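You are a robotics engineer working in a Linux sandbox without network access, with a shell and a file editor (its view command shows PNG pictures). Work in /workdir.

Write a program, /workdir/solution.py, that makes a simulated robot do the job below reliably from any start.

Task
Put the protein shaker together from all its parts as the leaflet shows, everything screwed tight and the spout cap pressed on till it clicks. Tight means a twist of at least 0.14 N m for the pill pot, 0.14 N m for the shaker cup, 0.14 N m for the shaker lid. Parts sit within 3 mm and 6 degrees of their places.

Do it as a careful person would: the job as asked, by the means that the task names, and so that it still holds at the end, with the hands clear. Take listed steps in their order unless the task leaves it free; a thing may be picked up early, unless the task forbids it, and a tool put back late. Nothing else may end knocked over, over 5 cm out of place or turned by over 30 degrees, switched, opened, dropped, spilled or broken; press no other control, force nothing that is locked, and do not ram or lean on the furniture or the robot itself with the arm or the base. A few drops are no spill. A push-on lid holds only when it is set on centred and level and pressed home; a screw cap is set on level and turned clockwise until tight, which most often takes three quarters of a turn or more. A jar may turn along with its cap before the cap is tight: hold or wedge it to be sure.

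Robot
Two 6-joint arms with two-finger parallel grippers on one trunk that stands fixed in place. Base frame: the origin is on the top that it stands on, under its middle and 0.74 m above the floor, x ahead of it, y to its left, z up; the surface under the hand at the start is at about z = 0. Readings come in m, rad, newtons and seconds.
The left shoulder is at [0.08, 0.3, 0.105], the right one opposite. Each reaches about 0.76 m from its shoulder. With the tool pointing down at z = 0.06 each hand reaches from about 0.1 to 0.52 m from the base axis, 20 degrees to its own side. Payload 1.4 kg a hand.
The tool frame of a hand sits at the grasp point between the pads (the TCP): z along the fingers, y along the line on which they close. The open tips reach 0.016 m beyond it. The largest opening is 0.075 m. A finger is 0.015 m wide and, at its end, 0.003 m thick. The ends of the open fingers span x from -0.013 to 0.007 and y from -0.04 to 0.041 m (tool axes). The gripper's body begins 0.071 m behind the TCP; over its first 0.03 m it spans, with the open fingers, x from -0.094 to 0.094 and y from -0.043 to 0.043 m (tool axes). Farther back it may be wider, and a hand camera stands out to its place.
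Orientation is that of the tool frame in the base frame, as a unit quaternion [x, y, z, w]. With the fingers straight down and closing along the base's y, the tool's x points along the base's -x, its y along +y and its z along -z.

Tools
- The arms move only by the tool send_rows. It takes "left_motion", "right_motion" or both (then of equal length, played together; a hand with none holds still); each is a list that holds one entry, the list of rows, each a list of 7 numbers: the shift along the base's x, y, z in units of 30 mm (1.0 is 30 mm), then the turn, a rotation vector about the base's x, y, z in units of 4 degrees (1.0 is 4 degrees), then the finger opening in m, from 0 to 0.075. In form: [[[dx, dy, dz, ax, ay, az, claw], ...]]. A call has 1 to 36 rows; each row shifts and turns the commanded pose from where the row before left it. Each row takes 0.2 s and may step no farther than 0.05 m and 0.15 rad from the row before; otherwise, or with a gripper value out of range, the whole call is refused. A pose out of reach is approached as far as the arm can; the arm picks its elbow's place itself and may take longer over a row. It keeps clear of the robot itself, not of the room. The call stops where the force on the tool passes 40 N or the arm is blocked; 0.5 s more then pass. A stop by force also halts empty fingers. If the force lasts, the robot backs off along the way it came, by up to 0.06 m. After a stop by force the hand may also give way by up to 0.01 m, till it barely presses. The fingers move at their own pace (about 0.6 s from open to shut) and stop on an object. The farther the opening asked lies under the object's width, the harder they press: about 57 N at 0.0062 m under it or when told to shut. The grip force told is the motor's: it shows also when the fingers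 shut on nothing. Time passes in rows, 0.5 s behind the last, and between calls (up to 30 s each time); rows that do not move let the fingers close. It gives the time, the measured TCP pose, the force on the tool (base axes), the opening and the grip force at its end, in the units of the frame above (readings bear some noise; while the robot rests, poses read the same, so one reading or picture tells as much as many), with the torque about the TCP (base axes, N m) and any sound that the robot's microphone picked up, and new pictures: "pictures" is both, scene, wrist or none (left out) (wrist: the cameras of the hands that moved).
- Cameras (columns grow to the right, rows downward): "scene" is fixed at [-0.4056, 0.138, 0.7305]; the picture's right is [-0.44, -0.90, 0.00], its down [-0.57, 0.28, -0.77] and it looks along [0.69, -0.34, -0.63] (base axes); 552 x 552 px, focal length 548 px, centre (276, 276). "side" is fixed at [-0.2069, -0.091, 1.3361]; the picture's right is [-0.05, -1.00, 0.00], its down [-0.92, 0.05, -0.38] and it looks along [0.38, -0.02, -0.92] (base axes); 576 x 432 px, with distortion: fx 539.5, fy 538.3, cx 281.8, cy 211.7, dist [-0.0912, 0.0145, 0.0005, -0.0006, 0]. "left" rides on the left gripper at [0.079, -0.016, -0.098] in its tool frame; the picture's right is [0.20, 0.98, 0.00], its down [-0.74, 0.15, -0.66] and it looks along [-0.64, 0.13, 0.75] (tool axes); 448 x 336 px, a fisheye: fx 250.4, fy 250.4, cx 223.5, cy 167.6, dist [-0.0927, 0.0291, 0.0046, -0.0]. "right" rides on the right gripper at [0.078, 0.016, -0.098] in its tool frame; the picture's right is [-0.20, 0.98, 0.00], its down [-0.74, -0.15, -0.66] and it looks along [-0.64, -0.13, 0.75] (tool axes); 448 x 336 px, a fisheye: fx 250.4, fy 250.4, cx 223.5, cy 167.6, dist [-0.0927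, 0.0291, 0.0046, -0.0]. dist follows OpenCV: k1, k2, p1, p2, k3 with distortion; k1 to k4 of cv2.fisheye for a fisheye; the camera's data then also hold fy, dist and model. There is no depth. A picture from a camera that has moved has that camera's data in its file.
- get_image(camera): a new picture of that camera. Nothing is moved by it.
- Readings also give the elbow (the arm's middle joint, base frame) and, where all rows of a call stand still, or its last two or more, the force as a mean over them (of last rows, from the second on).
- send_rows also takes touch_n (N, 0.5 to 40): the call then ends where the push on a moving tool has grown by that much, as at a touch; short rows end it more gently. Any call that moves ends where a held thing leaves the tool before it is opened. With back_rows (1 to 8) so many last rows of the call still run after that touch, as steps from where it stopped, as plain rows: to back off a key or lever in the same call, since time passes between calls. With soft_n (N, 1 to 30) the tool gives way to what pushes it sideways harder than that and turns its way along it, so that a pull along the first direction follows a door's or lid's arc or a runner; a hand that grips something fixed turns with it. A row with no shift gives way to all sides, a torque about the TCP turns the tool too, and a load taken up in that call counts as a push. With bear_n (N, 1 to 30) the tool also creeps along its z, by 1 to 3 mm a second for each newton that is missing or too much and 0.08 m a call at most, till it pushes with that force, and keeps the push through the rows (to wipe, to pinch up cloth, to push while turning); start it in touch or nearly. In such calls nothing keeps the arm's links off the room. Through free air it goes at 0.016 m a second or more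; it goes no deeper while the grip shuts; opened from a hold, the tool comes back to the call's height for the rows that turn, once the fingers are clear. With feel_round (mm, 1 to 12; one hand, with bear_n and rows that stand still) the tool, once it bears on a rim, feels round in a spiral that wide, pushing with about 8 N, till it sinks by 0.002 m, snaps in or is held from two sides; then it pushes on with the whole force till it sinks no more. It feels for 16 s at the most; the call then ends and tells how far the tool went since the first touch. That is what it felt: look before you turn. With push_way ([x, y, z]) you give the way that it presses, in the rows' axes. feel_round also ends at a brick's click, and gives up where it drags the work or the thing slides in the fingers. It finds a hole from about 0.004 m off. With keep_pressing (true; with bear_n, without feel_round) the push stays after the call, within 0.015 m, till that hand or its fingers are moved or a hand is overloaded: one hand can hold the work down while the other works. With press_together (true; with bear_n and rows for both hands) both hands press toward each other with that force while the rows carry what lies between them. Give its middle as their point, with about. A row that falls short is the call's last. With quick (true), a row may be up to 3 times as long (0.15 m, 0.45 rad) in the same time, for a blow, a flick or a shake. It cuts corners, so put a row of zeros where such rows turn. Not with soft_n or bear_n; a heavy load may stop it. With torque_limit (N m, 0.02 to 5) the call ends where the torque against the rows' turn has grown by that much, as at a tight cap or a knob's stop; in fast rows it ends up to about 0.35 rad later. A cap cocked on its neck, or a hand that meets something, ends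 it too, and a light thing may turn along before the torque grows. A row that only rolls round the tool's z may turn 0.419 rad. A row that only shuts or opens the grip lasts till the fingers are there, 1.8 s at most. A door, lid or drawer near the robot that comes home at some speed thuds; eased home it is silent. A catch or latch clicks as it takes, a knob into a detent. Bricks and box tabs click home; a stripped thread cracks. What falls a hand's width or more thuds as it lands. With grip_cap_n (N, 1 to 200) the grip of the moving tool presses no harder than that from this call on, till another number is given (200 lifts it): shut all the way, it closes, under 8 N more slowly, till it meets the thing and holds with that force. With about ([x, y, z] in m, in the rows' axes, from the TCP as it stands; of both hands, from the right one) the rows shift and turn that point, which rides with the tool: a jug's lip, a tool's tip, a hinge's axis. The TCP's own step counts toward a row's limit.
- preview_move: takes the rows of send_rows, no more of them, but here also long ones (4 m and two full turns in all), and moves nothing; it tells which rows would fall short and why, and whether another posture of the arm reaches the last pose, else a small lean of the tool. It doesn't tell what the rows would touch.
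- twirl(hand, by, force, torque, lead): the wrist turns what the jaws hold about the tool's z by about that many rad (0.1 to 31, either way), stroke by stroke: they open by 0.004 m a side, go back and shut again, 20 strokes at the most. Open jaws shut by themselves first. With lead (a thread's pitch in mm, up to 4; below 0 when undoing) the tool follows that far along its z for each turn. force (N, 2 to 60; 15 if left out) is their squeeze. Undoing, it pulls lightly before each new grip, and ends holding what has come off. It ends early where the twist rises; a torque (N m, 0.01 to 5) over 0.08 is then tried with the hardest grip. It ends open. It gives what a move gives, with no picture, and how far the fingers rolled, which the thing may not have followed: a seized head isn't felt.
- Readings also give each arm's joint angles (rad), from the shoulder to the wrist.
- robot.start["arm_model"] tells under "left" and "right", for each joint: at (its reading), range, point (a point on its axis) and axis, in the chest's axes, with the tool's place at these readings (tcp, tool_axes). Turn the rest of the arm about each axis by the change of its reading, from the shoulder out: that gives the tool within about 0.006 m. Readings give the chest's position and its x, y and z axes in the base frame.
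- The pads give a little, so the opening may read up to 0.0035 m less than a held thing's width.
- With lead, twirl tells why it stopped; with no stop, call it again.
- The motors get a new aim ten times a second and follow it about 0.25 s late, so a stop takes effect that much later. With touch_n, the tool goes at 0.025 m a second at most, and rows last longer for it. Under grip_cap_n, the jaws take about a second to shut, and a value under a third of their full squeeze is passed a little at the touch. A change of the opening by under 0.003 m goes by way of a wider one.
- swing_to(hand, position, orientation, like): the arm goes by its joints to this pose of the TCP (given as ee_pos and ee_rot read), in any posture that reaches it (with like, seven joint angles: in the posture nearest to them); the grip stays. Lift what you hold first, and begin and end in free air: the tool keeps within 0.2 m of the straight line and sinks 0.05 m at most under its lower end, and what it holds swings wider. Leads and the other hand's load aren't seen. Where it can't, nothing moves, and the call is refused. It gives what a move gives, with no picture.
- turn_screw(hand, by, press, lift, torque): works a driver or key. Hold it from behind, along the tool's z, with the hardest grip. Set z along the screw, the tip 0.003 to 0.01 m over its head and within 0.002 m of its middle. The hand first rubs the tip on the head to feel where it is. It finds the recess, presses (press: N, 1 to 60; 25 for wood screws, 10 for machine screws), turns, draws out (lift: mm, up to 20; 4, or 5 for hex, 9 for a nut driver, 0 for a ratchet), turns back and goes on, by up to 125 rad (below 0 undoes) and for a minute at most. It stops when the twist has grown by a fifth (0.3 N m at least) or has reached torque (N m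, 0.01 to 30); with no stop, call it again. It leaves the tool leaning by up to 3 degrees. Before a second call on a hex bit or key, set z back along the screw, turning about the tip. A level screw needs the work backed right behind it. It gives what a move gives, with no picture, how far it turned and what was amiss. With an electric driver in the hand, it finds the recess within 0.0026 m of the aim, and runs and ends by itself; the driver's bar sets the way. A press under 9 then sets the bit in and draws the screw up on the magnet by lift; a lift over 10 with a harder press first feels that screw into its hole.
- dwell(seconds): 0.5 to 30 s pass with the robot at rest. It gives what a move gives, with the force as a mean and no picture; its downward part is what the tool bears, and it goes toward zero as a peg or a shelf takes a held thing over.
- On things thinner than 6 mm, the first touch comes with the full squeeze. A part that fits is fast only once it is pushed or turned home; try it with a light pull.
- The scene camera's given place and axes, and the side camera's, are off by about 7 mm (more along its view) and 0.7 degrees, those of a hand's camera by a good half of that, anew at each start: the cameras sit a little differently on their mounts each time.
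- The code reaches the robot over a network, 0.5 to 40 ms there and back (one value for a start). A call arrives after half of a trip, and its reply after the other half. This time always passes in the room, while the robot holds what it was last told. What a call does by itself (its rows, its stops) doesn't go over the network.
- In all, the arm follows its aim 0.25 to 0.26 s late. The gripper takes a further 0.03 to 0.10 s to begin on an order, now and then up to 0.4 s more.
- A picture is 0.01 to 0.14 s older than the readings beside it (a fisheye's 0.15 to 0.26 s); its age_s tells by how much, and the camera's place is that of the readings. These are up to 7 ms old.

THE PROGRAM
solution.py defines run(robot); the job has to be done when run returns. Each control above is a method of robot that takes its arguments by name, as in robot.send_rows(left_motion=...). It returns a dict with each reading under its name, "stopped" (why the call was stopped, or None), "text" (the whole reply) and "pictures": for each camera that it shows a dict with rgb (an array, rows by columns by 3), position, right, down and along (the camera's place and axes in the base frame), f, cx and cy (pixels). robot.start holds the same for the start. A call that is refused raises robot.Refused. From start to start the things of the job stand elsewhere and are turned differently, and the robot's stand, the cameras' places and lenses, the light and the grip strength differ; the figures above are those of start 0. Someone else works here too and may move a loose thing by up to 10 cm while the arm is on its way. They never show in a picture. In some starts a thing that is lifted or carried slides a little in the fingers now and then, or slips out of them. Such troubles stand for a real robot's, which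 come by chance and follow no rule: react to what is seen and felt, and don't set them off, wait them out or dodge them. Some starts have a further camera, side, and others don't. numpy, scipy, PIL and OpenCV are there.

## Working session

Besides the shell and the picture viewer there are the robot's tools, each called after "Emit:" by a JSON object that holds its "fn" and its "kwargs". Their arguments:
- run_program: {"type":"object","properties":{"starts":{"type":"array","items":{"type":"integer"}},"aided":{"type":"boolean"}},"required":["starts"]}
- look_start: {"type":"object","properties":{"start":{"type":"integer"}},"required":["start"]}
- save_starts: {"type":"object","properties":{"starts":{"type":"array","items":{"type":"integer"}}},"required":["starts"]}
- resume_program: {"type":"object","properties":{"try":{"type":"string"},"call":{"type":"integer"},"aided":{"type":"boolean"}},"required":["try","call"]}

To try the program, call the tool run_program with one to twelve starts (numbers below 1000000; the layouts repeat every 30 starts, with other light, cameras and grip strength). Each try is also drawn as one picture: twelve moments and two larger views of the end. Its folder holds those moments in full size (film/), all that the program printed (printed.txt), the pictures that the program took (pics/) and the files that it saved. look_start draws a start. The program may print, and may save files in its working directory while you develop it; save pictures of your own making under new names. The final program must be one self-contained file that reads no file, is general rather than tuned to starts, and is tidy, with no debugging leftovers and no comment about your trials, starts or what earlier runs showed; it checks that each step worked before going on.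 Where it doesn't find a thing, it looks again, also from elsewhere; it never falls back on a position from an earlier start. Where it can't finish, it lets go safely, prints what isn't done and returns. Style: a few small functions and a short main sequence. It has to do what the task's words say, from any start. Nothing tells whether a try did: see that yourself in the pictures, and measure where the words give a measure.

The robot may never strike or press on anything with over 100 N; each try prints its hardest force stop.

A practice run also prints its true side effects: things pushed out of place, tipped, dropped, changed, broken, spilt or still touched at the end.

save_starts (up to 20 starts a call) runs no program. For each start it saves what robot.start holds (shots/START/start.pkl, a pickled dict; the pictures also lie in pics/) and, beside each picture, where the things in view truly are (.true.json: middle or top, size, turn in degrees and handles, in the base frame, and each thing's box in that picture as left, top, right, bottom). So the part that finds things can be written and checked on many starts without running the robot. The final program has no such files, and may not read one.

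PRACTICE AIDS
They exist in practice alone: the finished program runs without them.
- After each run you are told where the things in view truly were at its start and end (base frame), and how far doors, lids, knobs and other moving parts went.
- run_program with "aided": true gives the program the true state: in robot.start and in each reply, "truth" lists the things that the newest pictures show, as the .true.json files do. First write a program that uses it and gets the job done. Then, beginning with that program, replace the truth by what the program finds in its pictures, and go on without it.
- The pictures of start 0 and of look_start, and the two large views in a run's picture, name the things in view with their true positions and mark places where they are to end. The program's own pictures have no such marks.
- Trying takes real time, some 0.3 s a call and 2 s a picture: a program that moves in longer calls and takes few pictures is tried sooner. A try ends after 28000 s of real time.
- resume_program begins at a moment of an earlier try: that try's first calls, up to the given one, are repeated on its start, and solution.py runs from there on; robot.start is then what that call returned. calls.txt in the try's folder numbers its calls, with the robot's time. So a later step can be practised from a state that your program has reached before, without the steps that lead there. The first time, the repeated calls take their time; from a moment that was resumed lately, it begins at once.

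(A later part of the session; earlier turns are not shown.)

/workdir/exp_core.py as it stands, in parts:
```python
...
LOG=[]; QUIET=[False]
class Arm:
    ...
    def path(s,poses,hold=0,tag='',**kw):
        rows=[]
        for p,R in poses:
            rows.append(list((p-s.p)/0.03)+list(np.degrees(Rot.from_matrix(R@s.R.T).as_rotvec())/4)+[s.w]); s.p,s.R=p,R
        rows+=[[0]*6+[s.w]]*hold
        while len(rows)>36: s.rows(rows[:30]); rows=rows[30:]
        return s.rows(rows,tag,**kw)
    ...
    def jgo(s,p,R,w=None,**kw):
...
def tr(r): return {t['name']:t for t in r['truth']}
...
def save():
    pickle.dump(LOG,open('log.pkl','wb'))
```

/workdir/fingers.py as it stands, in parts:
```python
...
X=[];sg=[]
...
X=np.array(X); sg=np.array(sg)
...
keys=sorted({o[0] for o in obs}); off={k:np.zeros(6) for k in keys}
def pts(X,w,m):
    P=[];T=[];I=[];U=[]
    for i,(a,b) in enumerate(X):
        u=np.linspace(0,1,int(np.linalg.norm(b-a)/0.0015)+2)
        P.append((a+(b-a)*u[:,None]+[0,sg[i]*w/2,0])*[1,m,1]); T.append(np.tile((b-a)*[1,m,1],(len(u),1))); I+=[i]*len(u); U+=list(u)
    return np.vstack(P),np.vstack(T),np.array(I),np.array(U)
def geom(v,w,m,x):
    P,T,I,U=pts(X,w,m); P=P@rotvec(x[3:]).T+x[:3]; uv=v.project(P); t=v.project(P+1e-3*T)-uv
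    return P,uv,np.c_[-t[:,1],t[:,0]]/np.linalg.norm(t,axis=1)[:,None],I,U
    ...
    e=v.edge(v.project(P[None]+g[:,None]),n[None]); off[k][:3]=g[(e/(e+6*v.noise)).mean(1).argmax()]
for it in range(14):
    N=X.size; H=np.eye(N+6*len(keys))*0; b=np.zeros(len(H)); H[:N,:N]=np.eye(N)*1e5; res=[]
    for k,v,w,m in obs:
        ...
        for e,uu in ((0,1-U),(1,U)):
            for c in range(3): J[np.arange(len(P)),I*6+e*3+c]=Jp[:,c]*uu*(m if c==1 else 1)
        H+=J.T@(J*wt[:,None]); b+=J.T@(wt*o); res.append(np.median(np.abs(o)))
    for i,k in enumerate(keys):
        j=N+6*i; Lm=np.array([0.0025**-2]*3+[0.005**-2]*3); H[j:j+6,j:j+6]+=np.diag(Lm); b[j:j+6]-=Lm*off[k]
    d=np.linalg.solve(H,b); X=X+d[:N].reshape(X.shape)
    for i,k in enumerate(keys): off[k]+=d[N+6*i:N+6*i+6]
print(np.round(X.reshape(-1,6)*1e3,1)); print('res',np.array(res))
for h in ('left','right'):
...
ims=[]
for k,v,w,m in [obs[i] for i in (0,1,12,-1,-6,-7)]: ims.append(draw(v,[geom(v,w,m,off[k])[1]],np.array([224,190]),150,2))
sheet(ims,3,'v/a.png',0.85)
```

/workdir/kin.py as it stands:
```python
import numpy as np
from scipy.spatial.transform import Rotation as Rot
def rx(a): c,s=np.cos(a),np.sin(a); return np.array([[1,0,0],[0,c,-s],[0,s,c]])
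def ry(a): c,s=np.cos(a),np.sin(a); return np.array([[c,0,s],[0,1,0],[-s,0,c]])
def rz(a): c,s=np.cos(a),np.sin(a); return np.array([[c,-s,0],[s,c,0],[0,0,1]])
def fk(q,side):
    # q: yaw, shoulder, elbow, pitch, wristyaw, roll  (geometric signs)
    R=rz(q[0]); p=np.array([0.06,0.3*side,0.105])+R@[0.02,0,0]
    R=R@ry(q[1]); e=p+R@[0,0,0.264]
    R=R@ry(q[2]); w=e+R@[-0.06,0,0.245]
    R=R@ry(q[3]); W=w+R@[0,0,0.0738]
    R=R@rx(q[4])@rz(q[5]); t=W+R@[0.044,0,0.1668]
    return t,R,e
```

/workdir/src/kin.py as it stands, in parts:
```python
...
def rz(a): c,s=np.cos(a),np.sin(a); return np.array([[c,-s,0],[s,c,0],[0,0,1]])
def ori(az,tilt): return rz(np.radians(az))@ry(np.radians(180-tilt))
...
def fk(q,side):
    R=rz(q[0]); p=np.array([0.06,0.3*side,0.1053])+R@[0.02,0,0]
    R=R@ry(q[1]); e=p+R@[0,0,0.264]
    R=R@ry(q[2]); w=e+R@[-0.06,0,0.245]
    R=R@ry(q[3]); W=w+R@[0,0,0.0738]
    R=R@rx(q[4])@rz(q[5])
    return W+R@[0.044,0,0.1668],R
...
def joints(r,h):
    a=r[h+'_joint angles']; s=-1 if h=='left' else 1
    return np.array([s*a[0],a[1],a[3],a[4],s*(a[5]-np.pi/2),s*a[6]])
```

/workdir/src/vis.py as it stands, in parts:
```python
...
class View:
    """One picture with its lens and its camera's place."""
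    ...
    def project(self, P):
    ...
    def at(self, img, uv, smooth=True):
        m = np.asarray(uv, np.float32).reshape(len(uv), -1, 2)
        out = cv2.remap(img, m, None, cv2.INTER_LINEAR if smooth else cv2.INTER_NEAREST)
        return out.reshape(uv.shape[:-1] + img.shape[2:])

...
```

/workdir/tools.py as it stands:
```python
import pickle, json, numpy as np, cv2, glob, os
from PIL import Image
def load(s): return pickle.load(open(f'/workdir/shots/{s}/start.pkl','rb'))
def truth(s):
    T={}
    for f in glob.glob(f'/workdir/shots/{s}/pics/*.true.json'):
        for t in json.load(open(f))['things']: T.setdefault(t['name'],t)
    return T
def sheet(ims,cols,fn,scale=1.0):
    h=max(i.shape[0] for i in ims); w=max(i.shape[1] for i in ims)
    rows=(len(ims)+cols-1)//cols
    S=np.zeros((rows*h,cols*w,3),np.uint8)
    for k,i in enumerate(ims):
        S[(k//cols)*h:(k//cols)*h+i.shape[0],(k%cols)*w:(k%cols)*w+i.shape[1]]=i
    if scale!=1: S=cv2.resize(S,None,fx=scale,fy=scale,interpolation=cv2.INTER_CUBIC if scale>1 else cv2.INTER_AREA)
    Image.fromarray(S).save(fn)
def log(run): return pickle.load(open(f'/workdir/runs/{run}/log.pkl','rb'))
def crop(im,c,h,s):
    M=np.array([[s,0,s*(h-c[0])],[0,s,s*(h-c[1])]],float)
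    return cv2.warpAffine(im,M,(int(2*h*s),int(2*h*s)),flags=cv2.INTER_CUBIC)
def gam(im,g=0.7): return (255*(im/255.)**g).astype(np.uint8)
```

View /workdir/v/a.png

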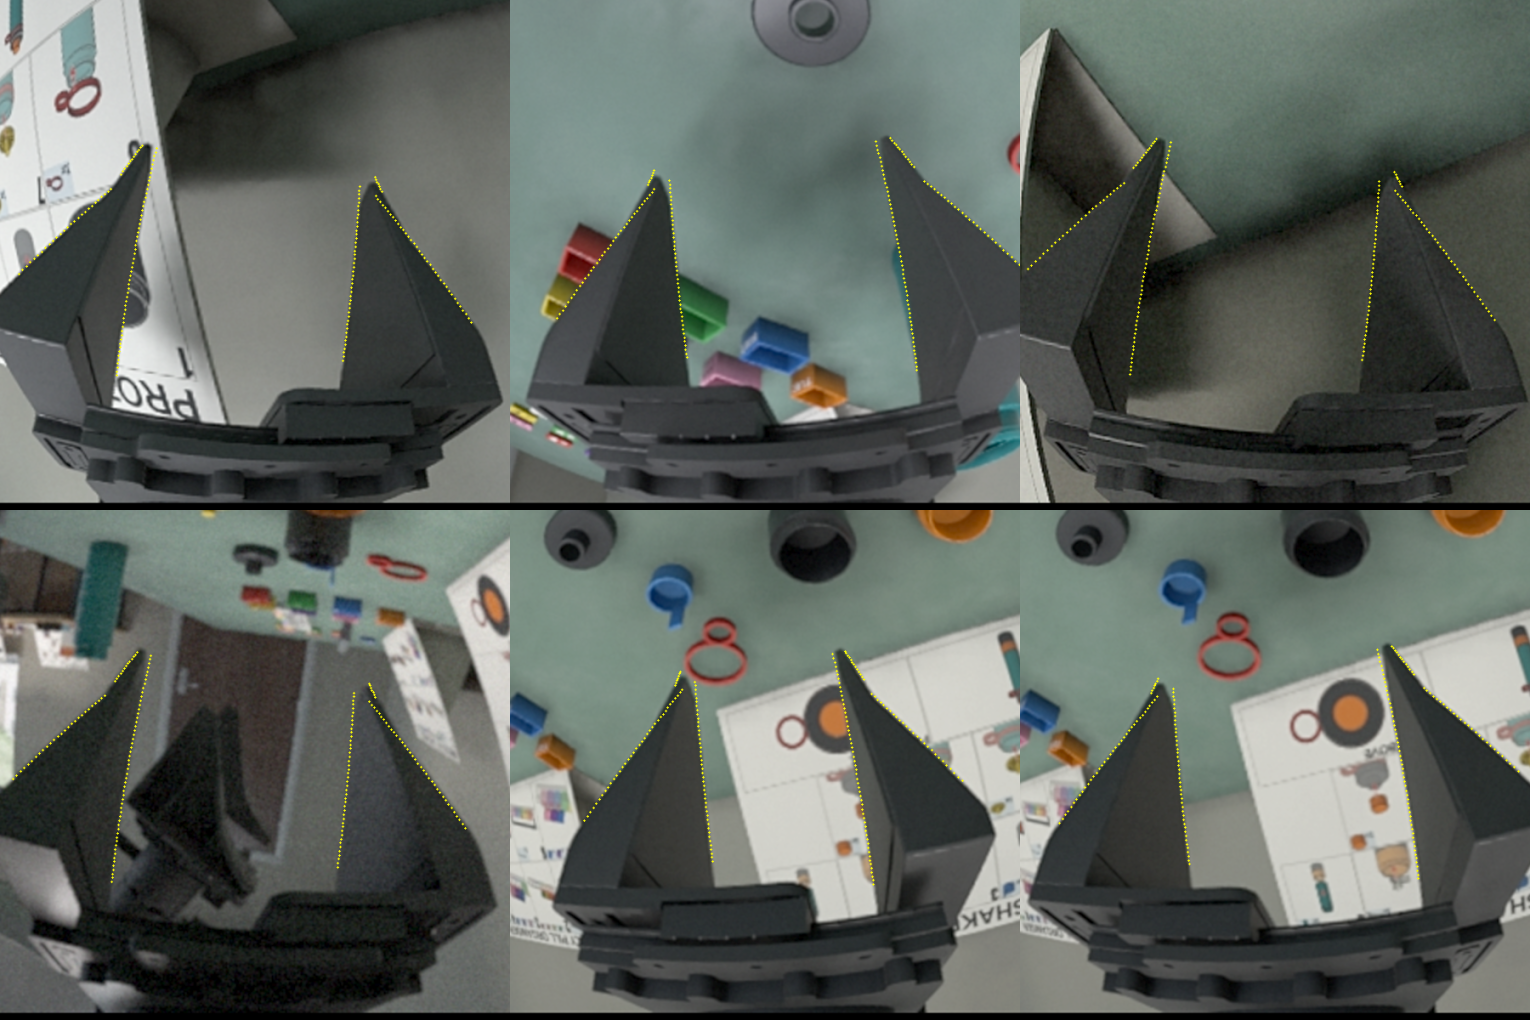

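```bash
cd /workdir; python3 - <<'E'
s=open('fingers.py').read()
a=s.index('segs=['); b=s.index('obs=[]')
s=s[:a]+"X=np.array([(7.4,21,-45),(7.5,7.5,-14),(7.5,5.2,-3),(7.2,2.7,14),(5,0.3,16),(-5,0,14.5),(-45,0.5,-30)])/1e3\n"+s[b:]
a=s.index('def pts'); b=s.index('def geom')
s=s[:a]+'''def pts(X,w,m):
    P=[];T=[];I=[];U=[];Sg=[]
    for sg in (-1,1):
      for i,(a,b) in enumerate(zip(X,X[1:])):
        n=int(np.linalg.norm(b-a)/0.001)+1; u=(np.arange(n)+0.5)/n
        P.append((a+(b-a)*u[:,None]+[0,w/2,0])*[1,sg,1]); T.append(np.tile((b-a)*[1,sg,1],(len(u),1))); I+=[i]*len(u); U+=list(u)
    return np.vstack(P),np.vstack(T),np.array(I),np.array(U)
'''+s[b:]
s=s.replace("I*6+e*3+c]=Jp[:,c]*uu*(m if c==1 else 1)","I*3+e*3+c]=Jp[:,c]*uu*(np.sign(P[:,1]) if c==1 else 1)").replace("X.reshape(-1,6)","X").replace("0.0025**-2","0.004**-2").replace("np.eye(N)*1e5","np.eye(N)*3e6").replace("range(14)","range(22)")
s=s.replace("print(np.round(X","pickle.dump(off,open('off.pkl','wb'));print(np.round(X").replace("np.array([224,190]),150,2","np.array([224,150]),90,3").replace("(0,1,12,-1,-6,-7)","(0,1,12,-1,-6,-8)")
open('fingers.py','w').write(s)
E
python3 fingers.py | tail -14
python3 - <<'E'
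import sys; sys.path.insert(0,'/workdir')
from dims import *
L=log('008_start4')
for r in [r for r in L if r.get('pictures') and 'right' in r['pictures']][::5]:
    v=View(r['pictures']['right']); p=np.array(r['right_ee_pos']); R=Rot.from_quat(r['right_ee_rot']).as_matrix()
    print((v.p-p)@R*1e3, (R.T@v.R)[:,2]*100, (fk(joints(r,'right'),-1)[0]-p)*1e3)
E
```

```text
left [ 78.7  -16.21 -97.92] [0.76 0.61 0.28] [250, 250, 250, 250, 250, 250, 250, 250] [0.075, 0.0749, 0.075, 0.075]
right [ 78.63  16.28 -96.72] [0.39 0.23 0.33] [250, 250, 250, 250, 250, 250, 250, 250] [0.075, 0.0749, 0.075, 0.075]
[[  7.3  21.2 -44.9]
 [  7.4   7.4 -12. ]
 [  7.2   5.9  -3.2]
 [  7.2   2.8  14.7]
 [  7.3   0.4  17.3]
 [ -6.1  -0.3  13.4]
 [-44.9   1.9 -30. ]]
res [0.17 0.16 0.2  0.13 0.19 0.2  0.14 0.1  0.7  0.49 0.25 0.15 0.27 0.14 0.24 0.21 0.16 0.15 0.16 0.17 0.18 0.15 0.17 0.12 0.12 0.15 0.28 0.25 0.15 0.25 0.18 0.18 0.13 0.17 0.15 0.17 0.16 0.17 0.17
 0.16 0.2  0.18 0.13 0.19 0.17 0.14 0.16 0.18 0.21 0.16 0.2  0.17 0.17 0.19 0.17 0.18 0.31 0.2  0.14 0.18 0.29 0.16 0.2  0.31 0.46 0.32 0.32 0.16 0.23 0.22 0.26 0.32 0.24 0.44]
left [-0.38  0.67 -0.35  1.68  0.36 -0.11] [4.03 2.38 3.98 2.68 1.62 1.93]
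right [ 0.52  0.57  0.3   1.52 -0.33 -0.13] [3.46 2.35 4.1  3.24 1.5  1.84]
[ 3.32  1.84  2.95  2.99 -0.12  0.26] [-0.59 -0.81  5.3  -4.24 -0.62 -0.5 ]
[ 78.34  15.96 -96.85] [-64.37 -13.34  75.36] [ 0.26 -0.31 -0.24]
[ 78.74  16.06 -96.87] [-64.35 -13.35  75.37] [-0.21  0.13 -0.22]
[ 78.84  16.26 -96.85] [-64.24 -13.39  75.46] [-0.22 -0.08 -0.43]
[ 78.7   16.51 -96.98] [-64.17 -13.37  75.52] [-0.42  0.06 -0.24]
[ 78.97  16.13 -97.19] [-64.17 -13.27  75.54] [ 0.04 -0.07  0.34]
[ 79.11  16.45 -96.94] [-64.12 -13.59  75.52] [-0.29 -0.4  -0.07]
[ 79.13  16.22 -97.62] [-64.09 -13.32  75.59] [ 0.12  0.04 -0.05]
```

View /workdir/v/a.png

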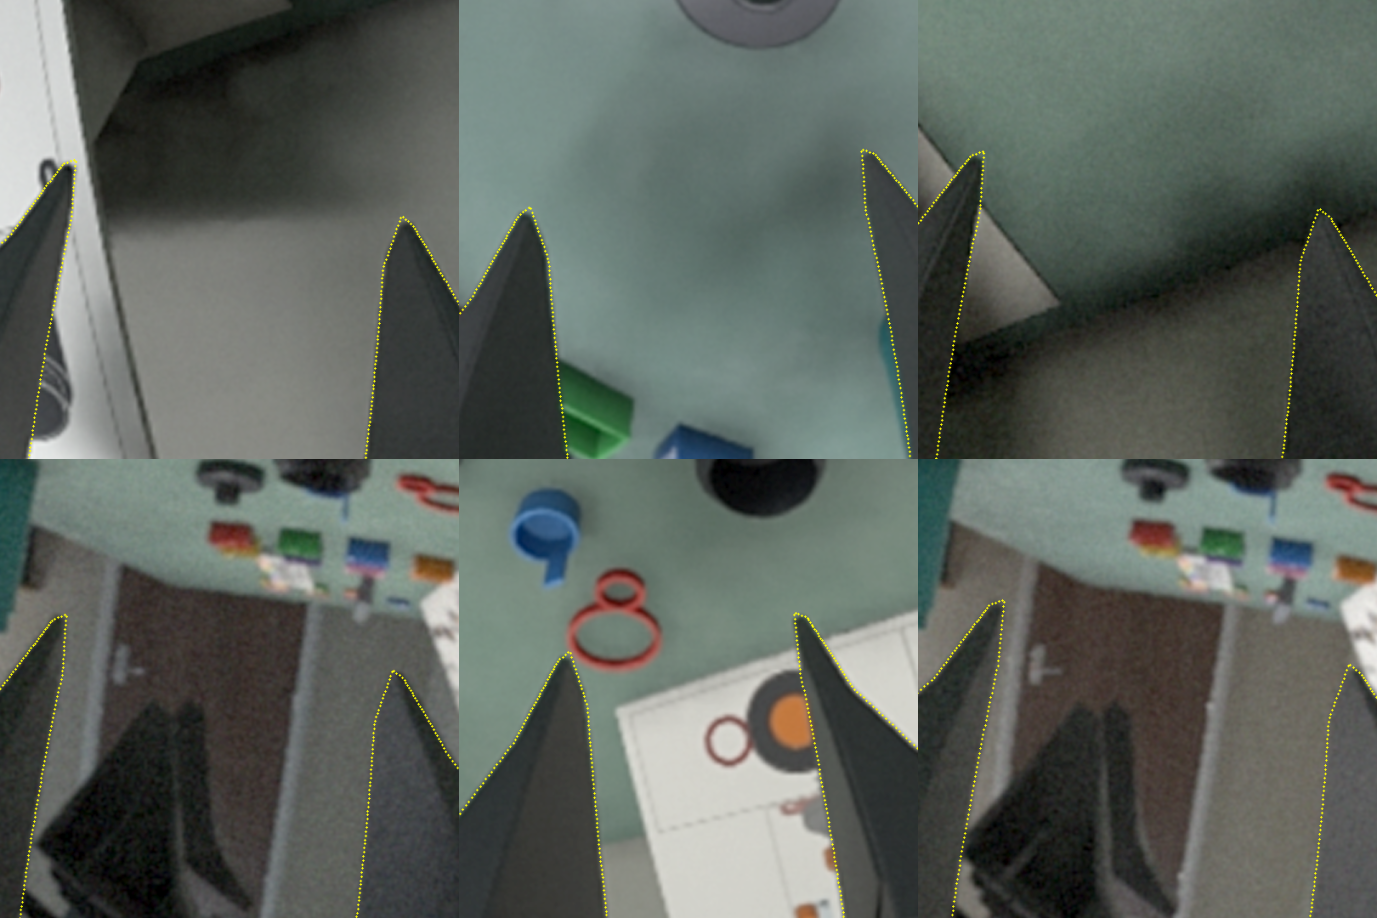

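```bash
cd /workdir
cat > e.py <<'E'
def run(robot):
    QUIET[0]=True
    A=Arm(robot,'right'); B=Arm(robot,'left'); T=tr(robot.start); robot.start['tag']='start'; LOG.append(robot.start)
    def park(X,az): X.jgo([0.06+0.24*np.cos(np.radians(az)),0.3*X.side+0.24*np.sin(np.radians(az)),0.24],ori(az,30))
    park(A,0); park(B,-20)
    c=np.array(T['pill pot']['centre'])
    for X in (A,B):
        az=X.az(c); park(X,az)
        for th,z,back,psis in ((0,0.1,0,(0,-95,-50,50,95,0)),(30,0.1,0,(0,-45,45)),(48,0.1,0.03,(0,-30,30)),(62,0.125,0.09,(0,)),(30,0.23,0.03,(0,-45,45)),(15,0.2,0,(0,-30,30))):
            for ps in psis:
                u=rz(np.radians(az+ps))[:,0]
                X.jgo(np.array([c[0],c[1],z])-back*u,ori(az+ps,th),pictures='wrist',tag='cal',hold=1)
        park(X,az); park(X,-20*X.side)
    save()
E
cat src/kin.py exp_core.py e.py > solution.py
cat > room.py <<'E'
from dims import *
ims=[]
for s in (0,8,9,17,21,25):
    d=load(s); g=np.stack(np.meshgrid(np.arange(1.0,-0.5,-0.0028),np.arange(0.9,-0.9,-0.0028),[0.],indexing='ij'),-1)[:,:,0]
    v=View(d['pictures']['side']); a=v.at(v.rgb,v.project(g)); v=View(d['pictures']['scene']); b=v.at(v.rgb,v.project(g))
    im=gam(np.where(a.sum(2,keepdims=True)>0,a,b)).copy()
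    for y in (-0.3,0,0.3): cv2.circle(im,(int((0.9-y)/0.0028),int((1-0.06*(y!=0))/0.0028)),4,(255,0,0),-1)
    for k in np.arange(-0.4,1,0.2):
        for m in np.arange(-0.8,0.9,0.2): cv2.circle(im,(int((0.9-m)/0.0028),int((1-k)/0.0028)),1,(255,255,0),-1)
    ims.append(im)
sheet(ims,3,'v/a.png',0.95)
E
python3 room.py
```

```text
(no output)
```

View /workdir/v/a.png

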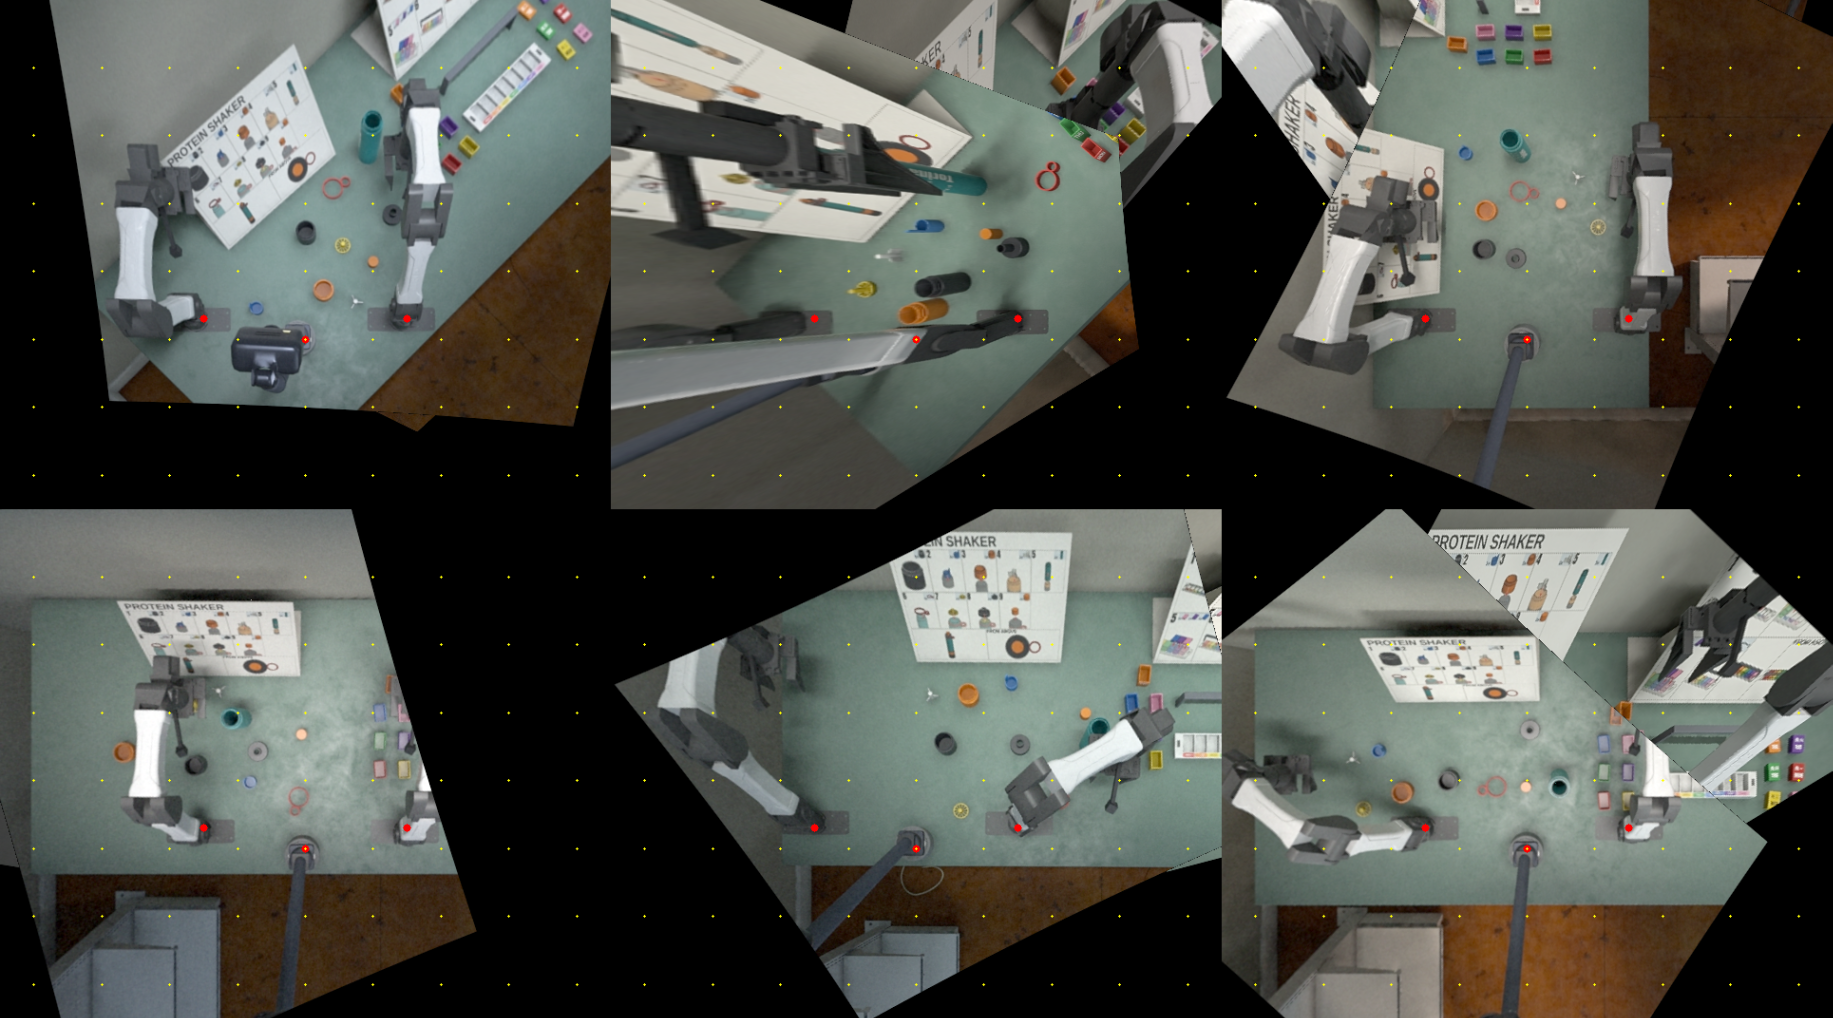

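```bash
cd /workdir && ls -la . src runs
```

```text
.:
total 84
drwxr-xr-x  8 agent agent 4096 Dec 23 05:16 .
drwxr-xr-x 22 root  root  4096 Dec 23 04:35 ..
-rw-r--r--  1 agent agent 4517 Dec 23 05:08 dims.py
-rw-r--r--  1 agent agent  791 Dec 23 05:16 e.py
-rw-r--r--  1 agent agent 2710 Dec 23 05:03 exp_core.py
-rw-r--r--  1 agent agent 3270 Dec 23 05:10 fingers.py
-rw-r--r--  1 agent agent  642 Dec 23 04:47 kin.py
-rw-r--r--  1 agent agent 5352 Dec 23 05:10 off.pkl
drwxr-xr-x  2 agent agent 4096 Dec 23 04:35 pics
-rw-r--r--  1 agent agent  662 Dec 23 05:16 room.py
drwxr-xr-x  9 agent agent 4096 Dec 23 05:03 runs
drwxr-xr-x 32 agent agent 4096 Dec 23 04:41 shots
-rw-r--r--  1 agent agent 4972 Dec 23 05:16 solution.py
drwxr-xr-x  2 agent agent 4096 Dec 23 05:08 src
drwxr-xr-x  3 agent agent 4096 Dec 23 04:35 start0
-rw-r--r--  1 agent agent 1051 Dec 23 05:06 tools.py
drwxr-xr-x  2 agent agent 4096 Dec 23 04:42 v

runs:
total 36
drwxr-xr-x 9 agent agent 4096 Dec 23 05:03 .
drwxr-xr-x 8 agent agent 4096 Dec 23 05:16 ..
drwxr-xr-x 4 agent agent 4096 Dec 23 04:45 003_start0
drwxr-xr-x 4 agent agent 4096 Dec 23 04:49 004_start4
drwxr-xr-x 4 agent agent 4096 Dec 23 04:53 005_start4
drwxr-xr-x 4 agent agent 4096 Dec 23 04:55 006_start4
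drwxr-xr-x 4 agent agent 4096 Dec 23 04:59 007_start4
drwxr-xr-x 4 agent agent 4096 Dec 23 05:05 008_start34
drwxr-xr-x 4 agent agent 4096 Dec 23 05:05 008_start4

src:
total 20
drwxr-xr-x 2 agent agent 4096 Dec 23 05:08 .
drwxr-xr-x 8 agent agent 4096 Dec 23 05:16 ..
-rw-r--r-- 1 agent agent 1471 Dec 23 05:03 kin.py
-rw-r--r-- 1 agent agent 6944 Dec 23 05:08 vis.py
```

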